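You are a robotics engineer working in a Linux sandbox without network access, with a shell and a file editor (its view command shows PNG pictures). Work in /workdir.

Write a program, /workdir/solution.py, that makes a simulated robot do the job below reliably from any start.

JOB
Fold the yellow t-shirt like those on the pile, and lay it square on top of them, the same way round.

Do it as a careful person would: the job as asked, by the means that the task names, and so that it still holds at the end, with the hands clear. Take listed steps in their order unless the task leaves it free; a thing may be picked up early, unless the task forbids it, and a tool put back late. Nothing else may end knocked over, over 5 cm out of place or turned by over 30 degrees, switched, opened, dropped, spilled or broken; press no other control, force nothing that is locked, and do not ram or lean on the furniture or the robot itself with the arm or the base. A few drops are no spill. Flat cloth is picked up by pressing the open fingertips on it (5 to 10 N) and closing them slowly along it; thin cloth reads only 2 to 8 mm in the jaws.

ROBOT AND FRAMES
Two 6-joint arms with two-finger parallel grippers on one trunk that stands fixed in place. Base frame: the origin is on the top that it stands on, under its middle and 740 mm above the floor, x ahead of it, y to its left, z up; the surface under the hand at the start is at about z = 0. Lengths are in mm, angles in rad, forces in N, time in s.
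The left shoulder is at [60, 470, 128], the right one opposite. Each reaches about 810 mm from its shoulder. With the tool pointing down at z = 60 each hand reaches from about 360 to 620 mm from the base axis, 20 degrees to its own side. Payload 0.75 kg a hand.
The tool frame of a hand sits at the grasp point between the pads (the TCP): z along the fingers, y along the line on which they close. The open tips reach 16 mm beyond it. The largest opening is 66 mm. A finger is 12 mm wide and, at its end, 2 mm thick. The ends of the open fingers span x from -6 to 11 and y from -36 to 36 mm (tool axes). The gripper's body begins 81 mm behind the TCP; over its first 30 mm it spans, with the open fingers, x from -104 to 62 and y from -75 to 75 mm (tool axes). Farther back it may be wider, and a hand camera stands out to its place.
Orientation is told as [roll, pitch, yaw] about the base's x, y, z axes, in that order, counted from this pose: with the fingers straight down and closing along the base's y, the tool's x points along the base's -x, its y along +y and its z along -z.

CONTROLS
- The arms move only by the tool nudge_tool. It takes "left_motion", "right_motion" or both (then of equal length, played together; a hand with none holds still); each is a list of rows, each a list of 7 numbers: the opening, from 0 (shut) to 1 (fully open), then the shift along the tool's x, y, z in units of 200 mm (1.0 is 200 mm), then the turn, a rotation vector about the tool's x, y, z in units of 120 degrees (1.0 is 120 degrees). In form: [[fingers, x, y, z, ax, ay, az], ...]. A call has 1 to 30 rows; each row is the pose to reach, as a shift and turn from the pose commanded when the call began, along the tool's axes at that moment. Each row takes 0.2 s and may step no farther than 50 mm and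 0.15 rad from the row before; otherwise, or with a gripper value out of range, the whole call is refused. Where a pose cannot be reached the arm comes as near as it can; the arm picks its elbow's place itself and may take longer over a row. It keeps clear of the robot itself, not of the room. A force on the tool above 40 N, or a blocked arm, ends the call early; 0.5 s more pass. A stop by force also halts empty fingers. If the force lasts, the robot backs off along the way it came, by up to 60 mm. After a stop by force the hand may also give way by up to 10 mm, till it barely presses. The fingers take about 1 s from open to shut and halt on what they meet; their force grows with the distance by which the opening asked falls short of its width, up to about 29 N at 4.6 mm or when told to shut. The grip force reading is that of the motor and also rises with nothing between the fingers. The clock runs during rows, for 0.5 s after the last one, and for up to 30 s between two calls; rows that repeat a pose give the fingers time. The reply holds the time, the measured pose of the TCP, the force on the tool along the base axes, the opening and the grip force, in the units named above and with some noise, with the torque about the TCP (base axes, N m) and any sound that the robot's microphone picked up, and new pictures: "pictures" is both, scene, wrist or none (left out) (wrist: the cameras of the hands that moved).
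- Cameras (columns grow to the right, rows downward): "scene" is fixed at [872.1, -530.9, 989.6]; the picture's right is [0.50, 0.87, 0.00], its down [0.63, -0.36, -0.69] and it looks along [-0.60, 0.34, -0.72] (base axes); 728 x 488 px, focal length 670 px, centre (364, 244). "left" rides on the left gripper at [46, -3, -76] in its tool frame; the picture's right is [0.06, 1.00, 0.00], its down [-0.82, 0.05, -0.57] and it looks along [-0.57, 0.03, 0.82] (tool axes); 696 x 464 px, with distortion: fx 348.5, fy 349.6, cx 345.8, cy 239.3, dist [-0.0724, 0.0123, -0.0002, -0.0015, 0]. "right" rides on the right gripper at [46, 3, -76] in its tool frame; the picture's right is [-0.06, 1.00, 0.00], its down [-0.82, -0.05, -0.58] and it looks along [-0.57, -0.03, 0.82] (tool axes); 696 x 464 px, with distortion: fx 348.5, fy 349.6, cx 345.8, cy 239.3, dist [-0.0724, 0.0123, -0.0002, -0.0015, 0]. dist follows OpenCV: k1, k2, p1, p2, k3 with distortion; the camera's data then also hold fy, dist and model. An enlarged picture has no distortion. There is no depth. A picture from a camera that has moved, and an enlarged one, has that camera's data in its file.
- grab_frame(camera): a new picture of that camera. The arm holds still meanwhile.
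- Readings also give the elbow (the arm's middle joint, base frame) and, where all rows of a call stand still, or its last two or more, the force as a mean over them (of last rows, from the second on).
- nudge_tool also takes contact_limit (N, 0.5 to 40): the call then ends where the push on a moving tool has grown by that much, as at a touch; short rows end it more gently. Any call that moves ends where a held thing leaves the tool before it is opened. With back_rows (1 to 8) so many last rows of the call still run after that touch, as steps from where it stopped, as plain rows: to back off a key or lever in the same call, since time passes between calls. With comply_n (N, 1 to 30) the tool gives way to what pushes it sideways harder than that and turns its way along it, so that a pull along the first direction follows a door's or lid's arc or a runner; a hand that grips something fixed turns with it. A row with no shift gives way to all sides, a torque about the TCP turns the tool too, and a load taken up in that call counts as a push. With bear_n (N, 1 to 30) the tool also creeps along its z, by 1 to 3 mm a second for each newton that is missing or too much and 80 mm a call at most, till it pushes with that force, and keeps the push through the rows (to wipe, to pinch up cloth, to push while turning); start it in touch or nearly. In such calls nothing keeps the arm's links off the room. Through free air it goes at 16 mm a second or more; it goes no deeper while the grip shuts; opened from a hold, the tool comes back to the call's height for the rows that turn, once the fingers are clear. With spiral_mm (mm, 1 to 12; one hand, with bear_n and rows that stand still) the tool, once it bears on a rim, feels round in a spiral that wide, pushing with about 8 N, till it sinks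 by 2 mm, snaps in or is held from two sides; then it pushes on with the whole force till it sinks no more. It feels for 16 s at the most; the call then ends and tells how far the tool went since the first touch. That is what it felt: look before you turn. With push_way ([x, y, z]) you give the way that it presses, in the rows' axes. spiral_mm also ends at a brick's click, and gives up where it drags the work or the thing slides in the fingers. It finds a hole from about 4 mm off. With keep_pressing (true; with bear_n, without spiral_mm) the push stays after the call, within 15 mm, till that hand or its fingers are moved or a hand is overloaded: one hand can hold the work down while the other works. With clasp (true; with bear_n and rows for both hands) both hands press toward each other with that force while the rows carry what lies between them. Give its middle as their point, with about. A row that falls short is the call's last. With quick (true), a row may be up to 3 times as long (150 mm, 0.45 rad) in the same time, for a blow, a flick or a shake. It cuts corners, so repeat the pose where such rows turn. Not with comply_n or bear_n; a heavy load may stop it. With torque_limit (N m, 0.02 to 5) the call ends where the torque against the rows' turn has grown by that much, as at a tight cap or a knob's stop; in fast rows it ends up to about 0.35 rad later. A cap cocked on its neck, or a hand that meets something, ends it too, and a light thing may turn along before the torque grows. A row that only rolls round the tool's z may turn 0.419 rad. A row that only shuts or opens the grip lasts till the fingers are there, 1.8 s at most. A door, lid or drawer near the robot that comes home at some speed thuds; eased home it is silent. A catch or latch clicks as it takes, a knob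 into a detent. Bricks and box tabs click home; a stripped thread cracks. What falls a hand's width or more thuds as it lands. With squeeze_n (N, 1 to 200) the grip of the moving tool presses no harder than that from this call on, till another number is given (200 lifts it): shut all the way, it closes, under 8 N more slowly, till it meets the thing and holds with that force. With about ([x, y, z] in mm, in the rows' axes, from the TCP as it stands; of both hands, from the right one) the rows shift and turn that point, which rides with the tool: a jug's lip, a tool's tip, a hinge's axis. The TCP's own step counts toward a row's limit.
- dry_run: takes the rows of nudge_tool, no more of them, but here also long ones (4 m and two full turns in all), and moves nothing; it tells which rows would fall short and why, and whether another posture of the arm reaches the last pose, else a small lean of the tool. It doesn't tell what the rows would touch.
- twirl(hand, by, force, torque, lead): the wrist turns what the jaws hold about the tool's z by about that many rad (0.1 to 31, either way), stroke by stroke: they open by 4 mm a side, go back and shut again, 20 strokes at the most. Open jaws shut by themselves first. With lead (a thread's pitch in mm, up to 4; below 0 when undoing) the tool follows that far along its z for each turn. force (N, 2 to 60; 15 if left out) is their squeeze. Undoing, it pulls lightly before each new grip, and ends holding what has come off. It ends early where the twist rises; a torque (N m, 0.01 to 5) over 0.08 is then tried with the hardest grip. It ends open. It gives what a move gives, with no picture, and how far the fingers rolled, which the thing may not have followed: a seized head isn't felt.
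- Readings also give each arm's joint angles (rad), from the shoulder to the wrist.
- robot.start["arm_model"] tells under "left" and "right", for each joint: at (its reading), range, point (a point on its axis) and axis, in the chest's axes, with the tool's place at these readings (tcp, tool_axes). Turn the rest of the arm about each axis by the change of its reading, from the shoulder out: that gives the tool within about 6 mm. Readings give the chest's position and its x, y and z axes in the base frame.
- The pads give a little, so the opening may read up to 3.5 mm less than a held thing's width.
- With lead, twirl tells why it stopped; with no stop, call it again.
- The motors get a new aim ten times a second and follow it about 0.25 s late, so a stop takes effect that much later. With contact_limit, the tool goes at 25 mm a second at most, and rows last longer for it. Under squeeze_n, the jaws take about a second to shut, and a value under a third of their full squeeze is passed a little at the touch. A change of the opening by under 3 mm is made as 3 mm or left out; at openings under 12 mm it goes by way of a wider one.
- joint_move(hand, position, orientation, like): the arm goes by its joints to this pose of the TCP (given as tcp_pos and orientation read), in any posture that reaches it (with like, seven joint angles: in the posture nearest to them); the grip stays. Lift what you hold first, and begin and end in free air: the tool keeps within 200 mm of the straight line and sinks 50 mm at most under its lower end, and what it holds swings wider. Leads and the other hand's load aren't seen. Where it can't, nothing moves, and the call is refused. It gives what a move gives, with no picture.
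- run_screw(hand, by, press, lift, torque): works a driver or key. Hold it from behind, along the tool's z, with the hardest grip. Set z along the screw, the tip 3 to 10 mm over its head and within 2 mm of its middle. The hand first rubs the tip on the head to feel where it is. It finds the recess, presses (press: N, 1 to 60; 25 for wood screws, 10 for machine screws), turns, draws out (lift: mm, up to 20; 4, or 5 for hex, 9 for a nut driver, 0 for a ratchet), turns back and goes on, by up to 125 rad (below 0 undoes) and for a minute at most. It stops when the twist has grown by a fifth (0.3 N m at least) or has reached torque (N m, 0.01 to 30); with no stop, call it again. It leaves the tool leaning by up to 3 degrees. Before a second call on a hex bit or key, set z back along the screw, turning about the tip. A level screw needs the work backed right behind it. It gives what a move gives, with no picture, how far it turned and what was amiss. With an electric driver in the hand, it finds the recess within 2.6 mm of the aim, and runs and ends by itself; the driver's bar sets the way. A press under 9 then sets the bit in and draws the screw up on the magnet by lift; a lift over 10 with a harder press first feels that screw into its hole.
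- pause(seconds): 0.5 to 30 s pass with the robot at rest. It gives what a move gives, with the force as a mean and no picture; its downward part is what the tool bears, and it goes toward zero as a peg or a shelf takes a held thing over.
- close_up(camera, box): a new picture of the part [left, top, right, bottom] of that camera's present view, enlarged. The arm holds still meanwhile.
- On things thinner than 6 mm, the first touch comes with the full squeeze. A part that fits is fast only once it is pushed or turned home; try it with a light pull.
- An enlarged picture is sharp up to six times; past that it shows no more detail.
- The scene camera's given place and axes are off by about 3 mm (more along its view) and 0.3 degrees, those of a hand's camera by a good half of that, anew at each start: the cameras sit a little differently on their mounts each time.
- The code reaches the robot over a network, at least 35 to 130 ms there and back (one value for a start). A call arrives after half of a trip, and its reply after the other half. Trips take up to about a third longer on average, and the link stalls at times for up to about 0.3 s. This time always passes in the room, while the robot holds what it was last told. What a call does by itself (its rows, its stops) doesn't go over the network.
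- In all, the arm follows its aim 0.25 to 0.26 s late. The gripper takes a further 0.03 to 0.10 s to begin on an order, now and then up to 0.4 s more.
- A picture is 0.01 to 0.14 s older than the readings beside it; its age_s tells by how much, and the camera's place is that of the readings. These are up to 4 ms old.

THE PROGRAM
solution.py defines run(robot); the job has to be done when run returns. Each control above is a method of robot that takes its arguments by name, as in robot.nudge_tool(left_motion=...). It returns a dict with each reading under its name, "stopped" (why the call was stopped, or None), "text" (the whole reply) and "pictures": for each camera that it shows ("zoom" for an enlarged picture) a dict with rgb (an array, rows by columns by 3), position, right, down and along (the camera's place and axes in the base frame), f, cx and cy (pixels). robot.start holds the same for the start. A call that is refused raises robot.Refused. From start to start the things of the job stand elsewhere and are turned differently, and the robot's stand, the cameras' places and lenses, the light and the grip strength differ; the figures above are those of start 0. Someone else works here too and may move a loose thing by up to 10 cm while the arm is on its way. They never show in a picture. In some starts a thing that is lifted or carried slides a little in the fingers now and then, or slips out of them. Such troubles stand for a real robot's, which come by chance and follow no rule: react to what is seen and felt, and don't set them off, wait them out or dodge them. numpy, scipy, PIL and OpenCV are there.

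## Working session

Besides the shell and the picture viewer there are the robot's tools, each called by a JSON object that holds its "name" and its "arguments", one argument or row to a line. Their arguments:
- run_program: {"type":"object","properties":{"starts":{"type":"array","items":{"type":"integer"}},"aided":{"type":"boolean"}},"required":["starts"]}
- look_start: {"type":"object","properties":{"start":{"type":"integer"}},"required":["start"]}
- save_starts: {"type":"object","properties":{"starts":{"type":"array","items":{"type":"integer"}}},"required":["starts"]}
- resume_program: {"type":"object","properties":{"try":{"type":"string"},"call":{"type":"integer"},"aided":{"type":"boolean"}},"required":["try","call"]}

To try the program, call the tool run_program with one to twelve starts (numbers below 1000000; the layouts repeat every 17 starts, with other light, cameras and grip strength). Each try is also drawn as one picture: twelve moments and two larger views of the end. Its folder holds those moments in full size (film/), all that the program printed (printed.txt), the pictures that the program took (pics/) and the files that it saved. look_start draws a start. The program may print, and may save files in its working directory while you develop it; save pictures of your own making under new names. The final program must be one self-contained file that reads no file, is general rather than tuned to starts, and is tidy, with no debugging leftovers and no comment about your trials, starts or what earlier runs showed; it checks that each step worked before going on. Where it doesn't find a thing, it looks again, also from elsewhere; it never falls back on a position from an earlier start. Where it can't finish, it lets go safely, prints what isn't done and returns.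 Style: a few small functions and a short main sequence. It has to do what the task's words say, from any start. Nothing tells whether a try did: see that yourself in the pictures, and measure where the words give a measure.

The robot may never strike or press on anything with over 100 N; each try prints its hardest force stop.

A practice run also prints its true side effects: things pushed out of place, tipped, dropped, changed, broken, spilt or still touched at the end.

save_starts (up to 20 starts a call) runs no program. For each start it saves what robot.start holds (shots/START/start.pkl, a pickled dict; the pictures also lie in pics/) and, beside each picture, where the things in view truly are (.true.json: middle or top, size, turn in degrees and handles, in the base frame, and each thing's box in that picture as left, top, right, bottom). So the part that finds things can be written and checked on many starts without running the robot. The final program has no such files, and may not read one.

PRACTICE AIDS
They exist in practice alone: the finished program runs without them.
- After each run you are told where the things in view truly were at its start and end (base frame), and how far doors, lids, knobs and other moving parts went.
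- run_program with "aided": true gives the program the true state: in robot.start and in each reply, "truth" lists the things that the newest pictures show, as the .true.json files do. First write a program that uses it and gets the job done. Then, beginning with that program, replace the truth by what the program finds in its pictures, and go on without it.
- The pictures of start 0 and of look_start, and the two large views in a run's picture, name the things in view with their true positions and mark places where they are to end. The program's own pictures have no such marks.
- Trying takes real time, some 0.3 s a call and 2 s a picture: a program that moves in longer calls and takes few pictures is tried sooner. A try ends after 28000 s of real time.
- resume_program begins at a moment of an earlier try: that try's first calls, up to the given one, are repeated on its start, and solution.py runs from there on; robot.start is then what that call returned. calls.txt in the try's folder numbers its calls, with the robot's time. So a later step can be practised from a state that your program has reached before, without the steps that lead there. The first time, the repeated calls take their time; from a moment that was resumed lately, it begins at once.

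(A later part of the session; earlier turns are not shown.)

```bash
cd /workdir/dev; cat vision.py shapes.py
```

```text
# ---------------------------------------------------------------- cameras

CELL = 2.0
GRID = np.stack(np.meshgrid(np.arange(40, 800, CELL), np.arange(-700, 660, CELL), indexing="ij"), -1)
YELLOW, RED, GREEN, TABLE, DARK = 1, 2, 3, 4, 5


def disc(radius):
    return cv2.getStructuringElement(cv2.MORPH_ELLIPSE, (2 * int(radius) + 1,) * 2)


def balanced(rgb):
    """The picture's channels without the camera's colour cast, which is judged by the blue table."""
    smooth = cv2.GaussianBlur(rgb, (0, 0), 0.7).astype(np.float32)
    some = smooth[::4, ::4].reshape(-1, 3) + 1
    most = some.max(axis=1)
    some = some[(most > 0.45 * np.percentile(most, 75)) & (most < 252) & (some[:, 2] > 0.97 * some[:, :2].max(axis=1))]
    if len(some) < 600:
        return cv2.split(smooth)
    blueness = some[:, 2] / some[:, 0]
    table = np.median(some[blueness >= np.median(blueness)], axis=0)
    due = np.clip(vec(0.78, 1, 1.24) * table[1], 0.8 * table, 1.2 * table) * min(1, 185 / table[1])
    return [np.interp(smooth[..., c], (0, table[c], 255), (0, due[c], 255)) for c in range(3)]


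def colours(rgb):
    """A colour class for each pixel (0: none of them)."""
    red, green, blue = balanced(rgb)
    most, least = np.max([red, green, blue], axis=0), np.min([red, green, blue], axis=0)
    tinge = np.where(most > 251, 0.35, 1) * most
    warm = (red - blue > 0.2 * tinge) & (red - blue > 48 * tinge / (most + 1)) & (red > 0.9 * green)
    kind = np.zeros(red.shape, np.uint8)
    kind[(blue - red > np.maximum(0.1 * most, 20)) | (least > 222)] = TABLE
    kind[(green - red > 0.12 * tinge) & (green - blue > 0.08 * tinge)] = GREEN
    reddish = red - green > 2 * (green - blue)
    kind[warm & ~reddish] = YELLOW
    kind[warm & reddish & (red - green > 0.26 * most)] = RED
    kind[most < max(50, 0.3 * np.percentile(most, 75))] = DARK
    return kind


class View:
    """A picture with its camera."""

    def __init__(self, picture):
        self.rgb = np.ascontiguousarray(picture["rgb"], np.uint8)
        self.place = np.array(picture["position"], float)
        self.axes = np.array([picture["right"], picture["down"], picture["along"]], float).T
        self.lens = np.array([[picture["f"], 0, picture["cx"]], [0, picture.get("fy", picture["f"]), picture["cy"]], [0, 0, 1]])
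        self.dist = np.array(picture.get("dist", np.zeros(5)), float)
        self.kind = colours(self.rgb)

    def rays(self, pixels):
        flat = cv2.undistortPoints(np.asarray(pixels, float).reshape(-1, 1, 2), self.lens, self.dist)[:, 0]
        return np.c_[flat, np.ones(len(flat))] @ self.axes.T

    def ground(self, pixels, z=0.0):
        return land(self.place, self.rays(pixels), z)

    def pixels(self, points):
        d = (points - self.place) @ self.axes
        depth = np.maximum(d[..., 2], 1)
        x, y = d[..., 0] / depth, d[..., 1] / depth
        k1, k2, p1, p2, k3 = self.dist
        r2 = x * x + y * y
        s = 1 + r2 * (k1 + r2 * (k2 + r2 * k3))
        u = self.lens[0, 0] * (x * s + 2 * p1 * x * y + p2 * (r2 + 2 * x * x)) + self.lens[0, 2]
        v = self.lens[1, 1] * (y * s + 2 * p2 * x * y + p1 * (r2 + 2 * y * y)) + self.lens[1, 2]
        return np.where(r2 < 2.5, u, -9).astype(np.float32), v.astype(np.float32)

    def plan(self, image, z, how=cv2.INTER_NEAREST, grid=GRID):
        """The image as seen from straight above, all of it taken to lie at height z."""
        return cv2.remap(image, *self.pixels(np.dstack([grid, np.full(grid.shape[:2], z)])), how)

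    def seam_pixels(self):
        top = cv2.erode(cv2.morphologyEx((self.kind == TABLE).astype(np.uint8), cv2.MORPH_CLOSE, disc(2)), disc(5))
        grey = cv2.GaussianBlur(self.rgb.mean(axis=2, dtype=np.float32), (0, 0), 0.7)
        dip = cv2.morphologyEx(grey, cv2.MORPH_BLACKHAT, disc(3)) / (cv2.blur(grey, (15, 15)) + 1)
        rows, columns = np.nonzero((dip > 0.09) & (top > 0))
        return np.c_[columns, rows][::1 + len(rows) // 1500].astype(float)


def land(place, rays, z=0.0):
    return place[:2] + rays[:, :2] * ((z - place[2]) / np.minimum(rays[:, 2], -1e-3))[:, None]


def find_seams(view):
    """Offset and spacing of the joints between the table's boards, which run along y; None if none show."""
    pixels = view.seam_pixels()
    if len(pixels) < 60:
        return None
    x = view.ground(pixels)[:, 0]
    x = x[(x > 0) & (x < 700)]
    found = []
    for pitch in np.arange(100, 300, 0.5):
        count = np.bincount((x % pitch / pitch * 100).astype(int), minlength=100)
        count = ndimage.gaussian_filter1d(count * 1.0, 300 / pitch, mode="wrap") / pitch
        found.append((count.max(), (count.argmax() + 0.5) * pitch / 100, pitch))
    return vec(*max(found)[1:])


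def seam_rays(view):
    pixels = view.seam_pixels()
    if not len(pixels):
        return np.zeros((0, 3))
    rays = view.rays(pixels)
    rays /= np.linalg.norm(rays, axis=1)[:, None]
    return rays[rays[:, 2] < -0.45]


def seam_misfit(view, rays, fix, seams):
    turned = rays @ rot(fix[:3]).T
    return wrap(land(view.place + fix[3:], turned)[:, 0] - seams[0], seams[1]) * turned[:, 2] ** 2


def level(views, seams, loose=False):
    """Corrects hand cameras' poses till the seams lie where they belong; with loose, refines the seams too."""
    seen = [(v, r) for v, r in ((v, seam_rays(v)) for v in views) if len(r) > 60]
    if seams is None or not seen:
        return seams
    spread = vec(0.06, 0.06, 0.06, 4, 4, 4)
    slack = vec(6, 2.5) if loose else vec(1e-3, 1e-3)

    def lines(x):
        pitch = seams[1] + slack[1] * x[-1]
        return vec(seams[0] + slack[0] * x[-2] - round((400 - seams[0]) / seams[1]) * (pitch - seams[1]), pitch)

    def cost(x, scale):
        fits = [np.tanh(seam_misfit(v, r, fix * spread, lines(x)) / scale) * np.sqrt(600 / len(r))
                for (v, r), fix in zip(seen, x[:-2].reshape(-1, 6))]
        return np.concatenate(fits + [x])

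    steps = np.arange(-2.1, 2.2, 0.3) + 0.01
    x = np.concatenate([min((vec(0, b, c, 0, 0, 0) for b in steps for c in steps),
                            key=lambda f: np.sum(np.tanh(seam_misfit(v, r, f * spread, seams) / 10) ** 2) * 100 / len(r) + f @ f)
                        for v, r in seen] + [np.zeros(2)])
    for scale in (10, 4, 1.5):
        x = optimize.least_squares(cost, x, args=(scale,), max_nfev=15).x
    for (view, rays), fix in zip(seen, x[:-2].reshape(-1, 6) * spread):
        if np.mean(np.abs(seam_misfit(view, rays, fix, lines(x))) < 2) > 0.6:
            view.axes, view.place = rot(fix[:3]) @ view.axes, view.place + fix[3:]
    return lines(x)


# ---------------------------------------------------------------- shapes on the table

def cover(mask, points):
    """The mask's values at these points of the table."""
    cells = (np.asarray(points) - GRID[0, 0]) / CELL
    return ndimage.map_coordinates(mask.astype(np.float32), np.moveaxis(cells, -1, 0), order=1)


def patch(x0, x1, y0, y1, step=6.0):
    return np.stack(np.meshgrid(np.arange(x0, x1, step), np.arange(y0, y1, step)), -1).reshape(-1, 2)


def painted(views, kinds, z):
    """Where most views that see the place, the nearer counting more, show one of these colours at height z."""
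    votes = np.zeros(GRID.shape[:2])
    for view in views:
        weight = (np.sum((GRID - view.place[:2]) ** 2, -1) + view.place[2] ** 2) ** -3.0
        clear = cv2.erode(cv2.morphologyEx((~np.isin(view.kind, (0, DARK))).astype(np.uint8), cv2.MORPH_CLOSE, disc(2)), disc(2))
        vote = np.where(np.isin(view.kind, kinds), 1, -1 * (view.kind != 0)) * clear
        votes += weight * view.plan(vote.astype(np.float32), z, cv2.INTER_LINEAR)
    return (votes > 0) & (GRID[..., 0] < 735)


def blob(mask, least=6000):
    """The large patch of a mask that lies most in front of the robot, holes filled; None if there is none."""
    mask = cv2.morphologyEx(cv2.morphologyEx(mask.astype(np.uint8), cv2.MORPH_CLOSE, disc(1)), cv2.MORPH_OPEN, disc(1))
    labels, count = ndimage.label(mask)
    parts = [part for part in (labels == i + 1 for i in range(count)) if area(part) > least]
    if not parts:
        return None
    return ndimage.binary_fill_holes(min(parts, key=lambda part: norm(GRID[part].mean(0) - vec(330, -100))))


def area(mask):
    return np.count_nonzero(mask) * CELL ** 2


def outline(mask):
    """The mask's rim as evenly spaced points, 2 mm apart."""
    rim = max(cv2.findContours(mask.astype(np.uint8), cv2.RETR_EXTERNAL, cv2.CHAIN_APPROX_NONE)[0], key=len)[:, 0]
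    points = ndimage.gaussian_filter1d(GRID[rim[:, 1], rim[:, 0]], 1.5, axis=0, mode="wrap")
    run = np.r_[0, np.cumsum(np.linalg.norm(np.diff(points, axis=0), axis=1))]
    return np.stack([np.interp(np.arange(0, run[-1], 2.0), run, c) for c in points.T], -1)


def corners(mask):
    """Each corner of the mask: its place, the way inward, and its sharpness (0 straight, 0.7 square, 1 a spike)."""
    rim = outline(mask)
    inward = (unit(np.roll(rim, 17, 0) - rim) + unit(np.roll(rim, -17, 0) - rim)) / 2
    sharp = np.linalg.norm(inward, axis=1) * (cover(mask, rim + 9 * unit(inward)) > 0.5)
    peaks = np.flatnonzero((sharp == ndimage.maximum_filter1d(sharp, 21, mode="wrap")) & (sharp > 0.12))
    return [(rim[i], unit(inward[i]), sharp[i]) for i in peaks]


class Box:
    """The rectangle that a roughly square-lying mask fills: frame at its middle, length (x) and width (y)."""

    def __init__(self, mask):
        self.mask, points = mask, GRID[mask]

        def bounds(turn):
            return np.percentile(Frame((0, 0), turn).local(points), (1.5, 98.5), axis=0)

        turn = min(np.radians(np.arange(-35, 35.1, 1)), key=lambda t: np.prod(np.diff(bounds(t), axis=0)))
        self.size = np.diff(bounds(turn), axis=0)[0] / 0.97
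        self.frame = Frame(Frame((0, 0), turn).world(bounds(turn).mean(0)), turn)
        self.fill = area(mask) / np.prod(self.size)
        self.points = self.frame.local(points)

    def jut(self, axis, sense):
        """How far anything sticks out beyond the run of one side."""
        along, out = self.points[:, 1 - axis], sense * self.points[:, axis]
        half = self.size[1 - axis] / 2 - 15
        return out.max() - np.median([out[np.abs(along - t) < 2].max(initial=0.0) for t in np.arange(-half, half, 4)])


# A flat t-shirt with its collar toward +x, from the middle of its hem; one half of the outline.
BODY = [(0, 165), (242, 165), (380, 134), (431, 62), (417, 0)]
SLEEVE = [(242, 165), (240, 204), (330, 246), (380, 134)]


def pattern(half):
    """Points round an outline that is given by its half, and how deep inside it each lies; the hem's end is left out."""
    rim = np.float32(half + [(x, -y) for x, y in half[::-1]])
    points = patch(40, 470, -282, 283)
    return points, np.array([cv2.pointPolygonTest(rim, (float(x), float(y)), True) for x, y in points])


class Spread:
    """How well a mask matches a shirt lying flat with its hem toward the robot."""

    def __init__(self, mask):
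        (points, depth), sleeved = pattern(BODY), pattern(BODY[:1] + SLEEVE + BODY[3:])[1]
        inside, around = points[depth > 0], points[(sleeved < 0) & (sleeved > -30)]
        soft = ndimage.gaussian_filter(mask * 1.0, 3)

        def misfit(f):
            frame = Frame(f[:2], f[2] / 200)
            return cover(soft, frame.world(around)).sum() - cover(soft, frame.world(inside)).sum()

        start = np.r_[GRID[mask].mean(0) - vec(215, 0), 0]
        best = optimize.minimize(misfit, start, method="Nelder-Mead",
                                 options=dict(initial_simplex=start + np.r_[np.zeros((1, 3)), 20 * np.eye(3)], xatol=0.5)).x
        self.frame = Frame(best[:2], best[2] / 200)
        covered = cover(mask, self.frame.world(points)) > 0.5
        self.bare = np.mean(~covered[depth > 10])
        self.stray = np.mean(covered[sleeved < -20])
        self.bare_collar = np.max(depth * ~covered * (points[:, 0] > 370) * (np.abs(points[:, 1]) < 100))
        self.short = 6 * np.mean([np.sum(cover(mask, self.frame.world(patch(6, 96, y, y + 1))) < 0.5) for y in (-90, -30, 30, 90)])
        self.neck = neck(self.frame.local(GRID[mask]))
        self.flaw = max(self.bare / 0.012, self.stray / 0.01, self.bare_collar / 20, self.short / 22)


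def hem_likeness(mask, p, q):
    """0 to 1: how much the mask to the left of the line from p to q looks like the square end of the shirt's body."""
    width = norm(q - p)
    frame = Frame(p, angle(q - p))

    def share(*box):
        return cover(mask, frame.world(patch(*box, step=8.0))).mean()

    flanks = sum(weight * share(x, x + 30, y, y + 105) for x in (-50, width + 20) for y, weight in ((0, 0.3), (105, 0.07)))
    flaws = 3 * (1 - share(15, width - 15, 15, 120)) + 0.5 * share(0, width, -45, -15) + flanks
    return np.clip(1.1 - 3.1 * flaws, 0, 1) * np.exp(-((width - 285) / 54) ** 4)


def drift(view, mask, p, z, kinds=(YELLOW, RED)):
    """How far from where the mask has it the cloth round p lies in a close view, and how well the two then agree."""
    near = p + np.stack(np.meshgrid(*[np.arange(-44, 45, CELL)] * 2, indexing="ij"), -1)
    kind = view.plan(view.kind, z, grid=near)
    seen = np.isin(kind, kinds) * 1.0 - (kind == TABLE)
    shifts = patch(-24, 25, -24, 25, step=2.0)
    fits = np.array([np.sum(seen * (2 * cover(mask, near - shift) - 1)) for shift in shifts]) / (np.abs(seen).sum() + 1)
    best = np.argmax(fits - 2e-4 * np.sum(shifts ** 2, axis=1))
    return shifts[best] * (fits[best] > 0.78), fits[best]


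def creases(view, box, z):
    """How much darker than the cloth beside them the deepest creases below the collar look, from 0 to 1."""
    local = patch(-140, 140, -140, 140, step=2.0).reshape(140, 140, 2)
    plain = view.plan(view.kind, z, grid=box.frame.world(local)) == YELLOW
    inside = (cv2.erode(plain.astype(np.uint8), disc(5)) > 0) & (local[..., 0] < box.size[0] / 2 - 60)
    if not inside.any():
        return 1.0
    shade = cv2.GaussianBlur(view.plan(view.rgb[..., 1].astype(np.float32), z, cv2.INTER_LINEAR, box.frame.world(local)), (0, 0), 1.2)
    shade = np.where(plain, shade, np.median(shade[inside]))
    return np.percentile((cv2.morphologyEx(shade, cv2.MORPH_BLACKHAT, disc(7)) / (shade + 1))[inside], 98)


def edge(points, axis, low, high, sense=1):
    """The farthest that the points reach along an axis, of those between low and high on the other."""
    band = points[(points[:, 1 - axis] > low) & (points[:, 1 - axis] < high), axis]
    if len(band) < 20:
        raise Hitch("an edge of the shirt is not where it should be")
    return sense * np.percentile(sense * band, 99)


def section(points, low, high):
    """Middle and width of the points between low and high along x."""
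    left, right = (edge(points, 1, low, high, sense) for sense in (1, -1))
    return vec((low + high) / 2, (left + right) / 2), left - right


def neck(points):
    """How far to the side the collar lies in the end of these points toward +x, by its two tips; infinite if none show."""
    across = np.arange(-120, 121, 2)
    reach = ndimage.gaussian_filter1d([points[np.abs(points[:, 1] - y) < 1.5, 0].max(initial=0.0) for y in across], 1.2)
    depth, middle = max(((reach[i] + reach[j]) / 2 - np.median(reach[i + 5:j - 4]), (across[i] + across[j]) / 2)
                        for i in range(len(across)) for j in range(i + 40, min(i + 62, len(across))) if abs(reach[i] - reach[j]) < 40)
    return middle if depth > 5 else np.inf
```

```bash
cd /workdir/dev; cat unfold.py main.py f5.py f6.py dbg.py variant.py b.sh; cat ed.py
```

```text
# ---------------------------------------------------------------- spreading the shirt out

def pair_aims(left, right):
    """Aims for pinching two points together; None where the hands can't."""
    turn = wrap(angle(left - right) - np.pi / 2)
    for lean in inward_lean(norm(left - right)) + vec(0, 0.12, 0.25):
        aims = {h: pinch_aim(h, p, turn - SIDE[h] * np.pi / 2, lean, 0.5) for h, p in zip(HANDS, (left, right))}
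        if abs(turn) > 1.9 or None in aims.values():
            return None
        if clearance({h: [(*aim.pose(h), aim)] for h, aim in aims.items()}) > 45:
            return aims
    return None


def off_line(p, ends):
    a, b = ends
    return norm(p - a - np.clip((p - a) @ (b - a) / norm(b - a) ** 2, 0, 1) * (b - a))


def holds_on_offer(mask, eyes, last, chance):
    """Pairs of corners, the best first: the hem's if they show, else sharp ones that hung free in the last hold.

    With each comes whether it is the hem, and whether the shirt, held so, would come down face down."""
    found = [c for c in corners(mask) if c[0][1] > eyes.pile_edge + 10 or not 190 < c[0][0] < 510]
    opened, inset = area(mask) > 110000, 15 if area(mask) > 50000 else 26
    options = []
    for left, right in ((a, b) for a in found for b in found if norm(a[0] - b[0]) > 160):
        free = [min(off_line(c[0], last), 300) if last else 100 for c in (left, right)]
        keeps, flips = hem_likeness(mask, right[0], left[0]), hem_likeness(mask, left[0], right[0])
        hem = max(keeps, flips)
        if opened and eyes.print_shows and off_line(eyes.chest, (left[0], right[0])) < 190:
            hem *= 0.3
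        wrong_way = hem > 0.5 and (opened or eyes.print_shows) and eyes.print_shows == (keeps > flips)
        hem *= max(free) > 90 or (opened and wrong_way)
        merit = (160 * (min(left[2], 0.7) + min(right[2], 0.7)) + 0.9 * min(norm(left[0] - right[0]), 300) + 30 * unit(left[0] - right[0])[1]
                 + 0.5 * sum(free) + 700 * hem * (hem > 0.25) - 70 * wrong_way + chance())
        ends = [c[0] + inset * c[1] for c in (left, right)]
        if hem > 0.5:
            inward = way(angle(left[0] - right[0]) + np.sign(keeps - flips) * np.pi / 2)
            ends = [end - 3 * inward for end in ends]
        options.append((merit, ends, hem, wrong_way))
    return [option[1:] for option in sorted(options, key=lambda option: -option[0])]


def take_hold(arms, eyes, mask, last, chance):
    """Pinches the best pair of corners in reach; tells whether the hands need swapping."""
    for ends, hem, wrong_way in holds_on_offer(mask, eyes, last, chance):
        aims = pair_aims(*ends)
        if aims:
            print(f"Taking {ends[0].round()} and {ends[1].round()}, hem likeness {hem:.2f}{'U' * int(wrong_way)}")  # dev
            pinch(arms, aims, mask)
            return wrong_way
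    raise Hitch("no two corners of the shirt are in reach")


def lift(arms, middle, turn):
    """Raises the pinched shirt till it hangs."""
    start, turned, width = span(arms)
    stations = [abreast(start + t * (middle - start), turned + t * (turn - turned), width, 80 + 400 * t) for t in (0.25, 0.5, 0.75, 1)]
    carry(arms, [{h: arms.aim[h].high(70) for h in HANDS}] + stations)


def stretch(arms):
    """Draws the hands apart till the cloth between them is taut; gives their distance."""
    width = span(arms)[2]
    for _ in range(12):
        check_hold(arms)
        arms.part(3.5)
        before, width = width, span(arms)[2]
        if width - before < 14 or width > 480:
            break
    print(f"Taut at {width:.0f} mm")  # dev
    return width - 7


def hang_and_lay(arms, pile_edge):
    """Lifts the pinched shirt, pulls it taut and draws it down flat, toward the robot; gives the held points."""
    lift(arms, vec(420, 20), 0)
    width = stretch(arms)
    y = max(15, pile_edge + 245) if width < 330 else max(0, pile_edge + width / 2 + 20)
    carry(arms, [abreast(vec(635 if width > 260 else 595, y), 0, width, 462)], step=35, rest=2)
    set_down(arms, by_hand([abreast(vec(x, y), 0, width, z) for x, z in ((578, 380), (290, 90), (205, 13))]), 35)
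    held = [arms.tips(hand)[:2] for hand in HANDS]
    release(arms, dict.fromkeys(HANDS, vec(-26, 0)))
    return held


def swap_hands(arms, eyes):
    """Sets the held hem down along x and takes each corner with the other hand, which turns the shirt over."""
    width = span(arms)[2]
    lift(arms, vec(350, 180), -np.pi / 2)
    set_down(arms, by_hand([abreast(vec(350, y), -np.pi / 2, width, z) for y, z in ((20, 150), (-60, 14))]), 35)
    ends = [arms.tips(hand)[:2] for hand in HANDS[::-1]]
    release(arms, dict.fromkeys(HANDS, vec(0, -22)))
    mask = eyes.shirt()
    found = [p + 14 * inward for p, inward, sharp in corners(mask) if sharp > 0.4]
    aims = pair_aims(*[min(found + [end], key=lambda p: norm(p - end) or 40) for end in ends])
    if not aims:
        raise Hitch("the hem is out of reach")
    pinch(arms, aims, mask)


def spread_out(arms, eyes, afresh):
    """Works the shirt flat, face up, its hem toward the robot; gives its mask and frame. With afresh it is laid anew in any case."""
    last, misses, near_misses, dice = None, 0, 0, np.random.default_rng(int(arms.reply["time_s"] * 10))
    for done in range(ROUNDS):
        try:
            mask = eyes.shirt()
            spread = Spread(mask)
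            flaw = max(spread.flaw, abs(spread.frame.local(eyes.chest)[1]) / 20) if eyes.print_shows else np.inf
            print(f"bare {spread.bare:.3f} collar {spread.bare_collar:.0f} stray {spread.stray:.2f} short {spread.short:.0f} print {eyes.print_shows} neck {spread.neck:.0f} flaw {flaw:.1f}")  # dev
            if flaw < 1 + 0.1 * near_misses and abs(spread.neck) < 35 and (done or not afresh):
                return mask, spread.frame
            if flaw < 3:
                near_misses += 1
                last = None if near_misses % 2 else last
            if take_hold(arms, eyes, mask, last, lambda: dice.normal(0, 1 + 25 * misses + 6 * max(done - 6, 0))):
                swap_hands(arms, eyes)
            last, misses = hang_and_lay(arms, eyes.pile_edge), 0
        except Hitch as hitch:
            print("Trying again:", hitch)
            misses += 1
            let_go(arms)
    raise Hitch("the shirt would not lie flat")


# ---------------------------------------------------------------- the job

def run(robot):
    arms = Arms(robot)
    eyes = Eyes(arms)
    pile = Pile(arms, eyes)
    for attempt in range(ATTEMPTS):
        try:
            pile.take_off()
            pile.put_back()
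            mask, frame = spread_out(arms, eyes, afresh=attempt > 0)
            pile.find()
            strip = fold_sides(arms, eyes, mask, frame, pile.size[1])
            stack(arms, strip, pile, slack=max(5 - attempt, 2))
            print("The yellow shirt lies folded on the pile.")
            return
        except Exception as trouble:
            print("That attempt failed:", trouble)
            let_go(arms)
        if arms.reply["time_s"] > PATIENCE:
            break
    print("Not done: the yellow shirt does not lie neatly folded on the pile.")
    try:
        pile.put_back()
    except Hitch as hitch:
        print("Not done: the pile is not back in its place, as", hitch)
VAR = [dict(hem=d) for d in (0, 6)]
def run(robot):
    global P
    S = Spy(robot); S.cap = 520; arms = Arms(S); eyes = Eyes(arms); print(eyes.seams); pile = Pile(arms, eyes); n = 0
    try:
        while arms.reply["time_s"] < 380:
            try:
                pile.take_off(); pile.put_back()
                mask, frame = spread_out(arms, eyes, n > 0); n += 1
                k = variant() % len(VAR); P = VAR[k]; print("V", k, "@", S.n)
                pile.find()
                stack(arms, fold_sides(arms, eyes, mask, frame, pile.size[1]), pile, 5); print("GOOD")
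            except Hitch as h:
                print("END", h); let_go(arms)
        pile.put_back()
    except (Hitch, SystemExit) as h: print("END", h)
    finally: S.dump()
ROUNDS = 4
P = dict(wipe=0, drag=6, top=8, hem=12, yaw=1.5, lean=.7, roll=-.4, end=.6, look=True)
def run(robot):
    S = Spy(robot); arms = Arms(S)
    try:
        eyes = Eyes.__new__(Eyes); eyes.arms = arms; eyes.seams = vec(65, 175); eyes.pile_edge = -240
        mask, frame = spread_out(arms, eyes); print("V 0 @", S.n)
        strip = fold_sides(arms, eyes, mask, frame, 170)
        if P.get("stack"): stack(arms, eyes, strip, Pile(arms, eyes))
    except Hitch as h: print("END", h)
    finally: S.dump()


import pickle, time, builtins
class Spy:
    """development only: logs every call"""
    def __init__(s, robot):
        s._r = robot; s.start = robot.start; s.Refused = robot.Refused; s.n = 0; s.log = []; s.f = open("log.txt", "w"); s.t0 = time.time(); s.cap = 1e9
        s.rec("start", {}, robot.start); globals()["print"] = s.say
    def say(s, *a):
        s.f.write("## " + " ".join(str(x) for x in a) + "\n"); s.f.flush()
    def rec(s, name, kw, r):
        s.log.append((name, kw, {k: ({c: {a: b for a, b in p.items() if a != "rgb"} for c, p in v.items()} if k == "pictures" else v) for k, v in r.items()}))
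        t = f"{s.n} {name[:5]} t={r.get('time_s', 0):.1f} w={time.time() - s.t0:.0f}"
        for h in HANDS:
            if h + "_motion" in kw: t += f" | {h[0]}{len(kw[h + '_motion'])} {np.round(r[h + '_tcp_pos']).astype(int).tolist()} F{np.round(r[h + '_wrist_force']).astype(int).tolist()} g{r[h + '_finger_gap']}/{r[h + '_grasp_force']:.0f}"
        t += "".join(f" {k}={v}" for k, v in kw.items() if not k.endswith("motion") and v != "none" and k != "push_way")
        ex = [l for l in r["text"].split("\n") if not l.startswith(("time_s", "left_", "right_", "chest", "left joints", "right joints"))]
        if ex and name != "close_up": t += " !! " + " / ".join(ex)[:260]
        for y in r.get("truth", []):
            if "yellow" in y["name"] and "own_corners" in y: t += f"\n      Y {np.array(y['own_corners'] + [y['neck']], int).tolist()} open {y['lies_open']} top {y['top_z']:.0f}"
        s.f.write(t + "\n"); s.f.flush()
    def __getattr__(s, name):
        fn = getattr(s._r, name)
        def call(**kw):
            if s.log[-1][2].get('time_s', 0) > s.cap: s.dump(); raise SystemExit
            r = fn(**kw); s.n += 1; s.rec(name, kw, r)
            if s.n % 10 == 0: s.dump()
            return r
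        return call
    def dump(s): pickle.dump(s.log, open("log.pkl", "wb"))
import os
def variant():
    try:
        for k in range(99):
            try: os.mkdir(f"/workdir/dev/lock/{k}"); return k
            except FileExistsError: pass
    except Exception as e:
        print("no lock", e); return int(time.time() * 1000) % 3
#!/bin/bash
cd /workdir/dev; cat "$@" > ../solution.py; python3 -m py_compile ../solution.py && echo built
def sub(f,a,b):
    s=open(f).read(); assert s.count(a)==1,(f,a,s.count(a)); open(f,'w').write(s.replace(a,b))
def between(f,a,b,new):
    s=open(f).read(); i=s.index(a); j=s.index(b,i) if b else len(s); open(f,'w').write(s[:i]+new+s[j:])
```

```bash
cd /workdir; ls
```

```text
__pycache__
dev
pics
runs
shots
solution.py
start0
```

```bash
cd /workdir/dev; cat mock2.py; cat mock.py | head -60; cat sum.py; cat topm.py; cat st.py; cat strip.py; cat stops.py
```

```text
"""kinematic check of the motion primitives, without pictures"""
import sys,os,pickle,builtins
for _f in ('core','vision','shapes','hands','unfold','fold','mock'): exec(open(f'/workdir/dev/{_f}.py').read())
def print(*a):
    if not str(a[0]).startswith(('~','Taut','off')): builtins.print(*a)
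drift=lambda *a:(vec(0,0),1.0); View=lambda p:None
_r=Mock.reply
def _reply(s):
    r=_r(s); r['pictures']={h:None for h in HANDS}
    for h in HANDS: r[h+'_wrist_force']=[0,0,8]
    return r
Mock.reply=_reply
def fresh(name):
    print('--',name); L=pickle.load(open('/workdir/runs/019_start9/log.pkl','rb')); M=Mock(L[-1][2]); A=Arms(M); home(A); return A
def shape(frame,half):
    m=np.zeros(GRID.shape[:2],np.uint8); P=frame.world(half+[(x,-y) for x,y in half[::-1]]); cv2.fillPoly(m,[((P-GRID[0,0])/CELL)[:,::-1].astype(np.int32)],1); return m>0
def home(A): A.travel({h:[A.aim[h].high(max(A.aim[h].p[2],120)),Aim(vec(230,200*SIDE[h],395),-.25*SIDE[h],(-.15,0),1.)] for h in HANDS})
P=dict(hem=0)
_pa=pinch
def pinch(A,aims,*a):
    if 'v' in sys.argv[1]: print({h:(x.p.round().tolist(),round(float(x.yaw),2),x.lean.round(2).tolist()) if x else None for h,x in aims.items()})
    return _pa(A,aims,*a)
if 'f' in sys.argv[1]:
  for o in ((185,15),(170,65),(205,30),(160,5),(215,70)):
    A=fresh(f'fold {o}'); F=Frame(o,0); m=shape(F,BODY[:1]+SLEEVE+BODY[3:])
    tuck_side(A,m,F,'right',78,o[1]+5); home(A)
    F=Frame((o[0],0),0); tuck_side(A,shape(F,BODY),F,'left',78,8); home(A)
if 'p' in sys.argv[1]:
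  for p in ((321,-485),(371,-485),(371,-335),(321,-285)):
    A=fresh(f'pile {p}'); B=lambda o,l=106:Box(shape(Frame(o,0),[(l,89),(-l,89)]))
    class E(Eyes):
        def __init__(s): s.arms=A; s.pile_edge=p[1]+95; s.at=vec(*p); s.on=False
        def views(s,aims): A.travel({h: [A.aim[h].high(max(A.aim[h].p[2], 120)), aim] for h, aim in aims.items()}); return [s]
    e=E(); green=lambda v:B(e.at).mask; yellow=lambda v:B(e.at).mask&e.on; show=lambda *a:0
    class Q(Pile):
        def push(s,goal,z): Pile.push(s,goal,z); e.at=goal.origin
    q=Q(A,e); q.find(); q.bring(-215); lay_on_pile(A,B((400,0),210),q); q.put_back(); e.on=True
    _rel=release
    def release(*a): _rel(*a); e.on=False
    q.take_off(); release=_rel
if 'u' in sys.argv[1]:
  M=shape(Frame((200,0),0),BODY)
  for l,r,e in (((260,-70),(260,-220),-390),((380,130),(330,0),-190),((170,150),(170,-150),-240),((200,-60),(490,-60),-240),((490,-40),(200,-60),-240),((610,150),(610,-150),-390),((600,250),(550,-230),-240),((600,200),(500,60),-240)):
    A=fresh(f'hold {l} {r}'); a=pair_aims(vec(*l),vec(*r))
    if not a: print('no aims'); continue
    pinch(A,a,M); hang_and_lay(A,e); home(A)
  A=fresh('swap'); pinch(A,pair_aims(vec(560,150),vec(560,-150)),M)
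  class E:
    def shirt(s): home(A); return shape(Frame((350,-90),np.pi/2),BODY)
  swap_hands(A,E()); hang_and_lay(A,-240)
"""offline kinematic stand-in: integrates rows, warns of limits and clearances"""
def hand_points(p, axes):
    pts = [vec(x, y, z) for x in (-25, 25) for y in (-75, -35, 0, 35, 75) for z in (-81, -111)]
    pts += [vec(x, y, z) for x in (-104, 62) for y in (-25, 0, 25) for z in (-81, -120)] + [vec(0, 0, z) for z in (16, -40, -200)]
    return p + np.array(pts) @ axes.T
class Mock:
    class Refused(Exception): pass
    def __init__(s, start, truth=None):
        s.start = dict(start); s.truth = truth; s.pose = {}; s.grip = {}; s.t = 0; s.n = 0; s.q = {}
        if truth: s.start["truth"] = truth
        for h in HANDS:
            s.pose[h] = (vec(*start[h + "_tcp_pos"]), Rotation.from_euler("xyz", start[h + "_orientation"]).as_matrix() @ FINGERS_DOWN); s.grip[h] = 1.0
    def reply(s):
        r = dict(stopped=None, text="", time_s=s.t, pictures={})
        for h in HANDS:
            p, axes = s.pose[h]
            r.update({h + "_tcp_pos": list(p), h + "_orientation": list(Rotation.from_matrix(axes @ FINGERS_DOWN.T).as_euler("xyz")), h + "_finger_gap": max(3.0, s.grip[h] * 66), h + "_grasp_force": 0, h + "_wrist_force": [0, 0, 0], h + "_mean force": [0, 0, 0]})
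        if s.truth: r["truth"] = s.truth
        return r
    def nudge_tool(s, **kw):
        s.n += 1; base = dict(s.pose); warn = {}
        for i in range(max(len(kw.get(h + "_motion", [])) for h in HANDS)):
            s.t += 0.2
            for h in HANDS:
                if h + "_motion" not in kw: continue
                row = kw[h + "_motion"][i]; p0, a0 = base[h]
                p, axes = p0 + a0 @ vec(*row[1:4]) * 200, a0 @ rot(vec(*row[4:]) * np.radians(120))
                k = 3 if kw.get("quick") else 1
                if np.linalg.norm(p - s.pose[h][0]) > 50 * k or np.linalg.norm(rotvec(s.pose[h][1].T @ axes)) > 0.15 * k: warn.setdefault(h + " STEP", (i, p))
                s.pose[h] = p, axes; s.grip[h] = row[0]; q = joints(h, p + 16 * axes[:, 2], axes)
                if q is None: warn.setdefault(h + " span", (i, p)); continue
                for name, bad in (("q1", abs(q[0]) > 1.33), ("q2", not -1.8 < q[1] < 1.22), ("q5", q[4] > 2.2), ("q6", abs(q[5]) > 3.1),
                                  ("jump", h in s.q and np.abs(q - s.q[h]).max() > 0.6), ("low", hand_points(p, axes)[:-3, 2].min() < 12)):
                    if bad: warn.setdefault(f"{h} {name}", (i, p, np.round(q, 2).tolist()))
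                s.q[h] = q
            a, b = (hand_points(*s.pose[h]) for h in HANDS)
            if np.linalg.norm(a[:, None] - b, axis=2).min() < 35: warn.setdefault("near", (i, s.pose["left"][0], s.pose["right"][0]))
        s.t += 0.6
        for k, v in warn.items(): print("call", s.n, k, *[np.round(x) if isinstance(x, np.ndarray) else x for x in v])
        return s.reply()
"""sum.py RUN [starts]: one line per start"""
import sys,glob,re,os
for d in sorted(glob.glob(f'/workdir/runs/{sys.argv[1]}_start*'),key=lambda d:int(d.split('start')[-1])):
    s=d.split('start')[-1]
    if sys.argv[2:] and s not in sys.argv[2:]: continue
    out=[]; n=0
    for l in open(d+'/log.txt'):
        if re.match(r'\d+ ',l): n=int(l.split()[0]); continue
        if not l.startswith('## ') or l[3] in '~[': continue
        l=l[3:].strip()
        m=re.match(r'bare (\S+) collar (\d+) stray (\S+) short (\d+) print (.)',l)
        if m: f=max(float(m[1])/.012,int(m[2])/20,float(m[3])/.01,int(m[4])/22); out.append(f"|{f:.1f}"*(f<5)+"|"*(f>=5)+"p"*(m[5]=='T')); continue
        l=re.sub(r'Taking.*likeness (\d)\.(\d)\d',r'h\1\2',l); l=re.sub(r'Taut at (\d+) mm',r'T\1',l); l=l.replace('Trying again: ',f'!{n}:').replace('END ',f'END{n}:').replace('miss left','mL').replace('miss right','mR')
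        l=re.sub(r'stopped in row \d+ \((.).*?\): the (force|held|arm).*',r'\2-\1',l); l=l.replace('the folded shirt ','').replace(' and ','+'); l=re.sub(r'(strip|parcel|top) \[.*?\] ',r'\1',l); l=re.sub(r'\.(?=[ \]])','',l); l=re.sub(r' +',' ',l).replace('[ ','[').replace(' @ ','@')
        out.append(l[:60])
    print(s+':',' '.join(out).replace('| ','|').replace(' T','T'))
"""topm.py RUN...: tops with their measures"""
exec(open('/workdir/dev/look.py').read())
import re
ims=[]
for d in sorted(sum([glob.glob(f'/workdir/runs/{r}_start*') for r in sys.argv[1:]],[])):
    L=load(d); n=0
    for l in open(d+'/log.txt'):
        if re.match(r'\d+ ',l): n=int(l.split()[0])
        if l.startswith('## top'):
            V=views(d,n,L); v=V[0]; m=blob(painted(V,(YELLOW,RED),53)); b=Box(m); t=truth(L,n)
            G=b.frame.world(grid(-140,140,-140,140,1.25)); im=v.plan(v.rgb,60,cv2.INTER_LINEAR,G); k=v.plan(v.kind,60,grid=G)
            g=cv2.GaussianBlur(im[...,1].astype(np.float32),(0,0),2); loc=grid(-140,140,-140,140,1.25)
            ok=(cv2.erode((k==YELLOW).astype(np.uint8),disc(8))>0)&(loc[...,0]<b.size[0]/2-60)
            g2=np.where(k==YELLOW,g,np.median(g[ok])).astype(np.float32); dip=cv2.morphologyEx(g2,cv2.MORPH_BLACKHAT,disc(12))/g2
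            im=im[...,::-1].copy()
            for j,s in enumerate((f"{d[-3:]} z{t['top_z']:.0f} dip{np.percentile(dip[ok],98)*100:.0f}",f"{b.size[0]:.0f}x{b.size[1]:.0f} f{b.fill:.2f} n{neck(b.points):.0f}",str([round(b.jut(a,s)) for a,s in ((1,1),(1,-1),(0,-1),(0,1))]))):
                cv2.putText(im,s,(3,(11,206,220)[j]),0,.42,(0,0,0),1,cv2.LINE_AA)
            ims.append(im)
sheet(ims,6)
"""st.py RUN start[.cycle]... : fold stages, one row per cycle"""
exec(open('/workdir/dev/look.py').read())
R=float(os.environ.get('R',2.1)); G=grid(140,660,-270,290,R); rows=[]; N=int(os.environ.get('N',6))
for a_ in sys.argv[2:]:
    s,_,c=a_.partition('.'); run=f'{sys.argv[1]}_start{s}'; L=load(run); V=[l.split() for l in open(f'/workdir/runs/{run}/log.txt') if l.startswith('## V')]; v=V[int(c or 0)]; n=int(v[-1]); row=[]
    end=int(V[int(c or 0)+1][-1]) if len(V)>int(c or 0)+1 else len(L)
    S=[i for i in surveys(L) if n<=i<end][:N-1]
    for i in S:
        m=topview(run,i,G,L=L); t=truth(L,i); cv2.putText(m,f"{v[2]} top {t['top_z']:.0f}" if t else '',(3,26),0,.4,(0,0,0),1,cv2.LINE_AA); row.append(m)
    nxt=[i for i in surveys(L) if i>S[-1]]+[len(L)]
    a=[i for i in aboves(L) if S[-1]<i<nxt[0]]
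    if len(a)>=2:
        m=cv2.resize(above(run,a[-1],L),G.shape[1::-1]); t=truth(L,a[-1]); cv2.putText(m,f"top {t['top_z']:.0f}" if t else '',(3,26),0,.4,(0,0,0),1,cv2.LINE_AA); row.append(m)
    rows+=row+[np.zeros((*G.shape[:2],3),np.uint8)]*(N-len(row))
sheet(rows,N)
"""strip.py RUN starts... : unfolding surveys with the pinch marks (blue left, green right)"""
exec(open('/workdir/dev/look.py').read())
R=float(os.environ.get('R',2.9)); G=grid(130,700,-310,330,R); rows=[]; N=int(os.environ.get('N',7))
for a in sys.argv[2:]:
    s,_,f=a.partition(':'); run=f'{sys.argv[1]}_start{s}'; L=load(run); row=[]; S=surveys(L)
    v=[int(l.split()[-1]) for l in open(f'/workdir/runs/{run}/log.txt') if l.startswith('## V')]
    for i,j in [(i,j) for i,j in zip(S,S[1:]+[len(L)]) if os.environ.get("A") or not v or i<=v[0]][int(f or 0):][:N]:
        m=topview(run,i,G,L=L)
        for n,kw,r in L[i:j]:
            for h,c in zip(HANDS,((255,0,0),(0,140,0))):
                M=kw.get(h+'_motion')
                if M and len(M)==2 and M[0][0]==0 and np.abs(M).max()<1e-6 and r[h+'_tcp_pos'][2]<60:
                    ax=Rotation.from_euler('xyz',r[h+'_orientation']).as_matrix()@FINGERS_DOWN; p=vec(*r[h+'_tcp_pos'])+16*ax[:,2]
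                    cv2.line(m,px(G,p-16*ax[:,1]),px(G,p+16*ax[:,1]),c,2,cv2.LINE_AA)
        row.append(m)
    rows+=row+[np.zeros((*G.shape[:2],3),np.uint8)]*(N-len(row))
sheet(rows,N)
"""stops.py RUN: the commanded row at each force stop or shortfall"""
exec(open('/workdir/dev/look.py').read())
import re
for d in sorted(glob.glob(f'/workdir/runs/{sys.argv[1]}_start*')):
    L=pickle.load(open(d+'/log.pkl','rb'))
    def rd(r,h): return vec(*r[h+'_tcp_pos']),Rotation.from_euler('xyz',r[h+'_orientation']).as_matrix()@FINGERS_DOWN
    C={h:rd(L[0][2],h) for h in HANDS}
    for i,(n,kw,r) in enumerate(L):
        R={h:[(C[h][0]+C[h][1]@vec(*w[1:4])*200,C[h][1]@rot(vec(*w[4:])*np.radians(120))) for w in kw[h+'_motion']] for h in HANDS if h+'_motion' in kw}
        bad=[l for l in r['text'].split('\n') if 'out of reach' in l]; st=r.get('stopped')
        for h in R: C[h]=rd(r,h) if bad or st else (rd(r,h)[0],R[h][-1][1]) if 'bear_n' in kw else R[h][-1]
        if bad or st and 'held' not in st:
            t=bad[0] if bad else st; h='left' if 'left' in t[:40] else 'right'; k=int(re.search(r'row (\d+)',t)[1]); P,A=R[h][k-1]; o=HANDS[h=='left']
            print(d[-3:],i,h[0],f'{k}/{len(R[h])}','tips',(P+16*A[:,2]).round().astype(int),'z',(A[:,2]*10).round().astype(int),'q',(vec(*r[h+'_joint angles'])[[0,1,3,4,5,6]]*10).round().astype(int),'other',rd(r,o)[0].round().astype(int),re.sub(r'.*\(row \d+: ','',t)[:50] if bad else 'F%s'%vec(*r[h+'_wrist_force']).round().astype(int))
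```

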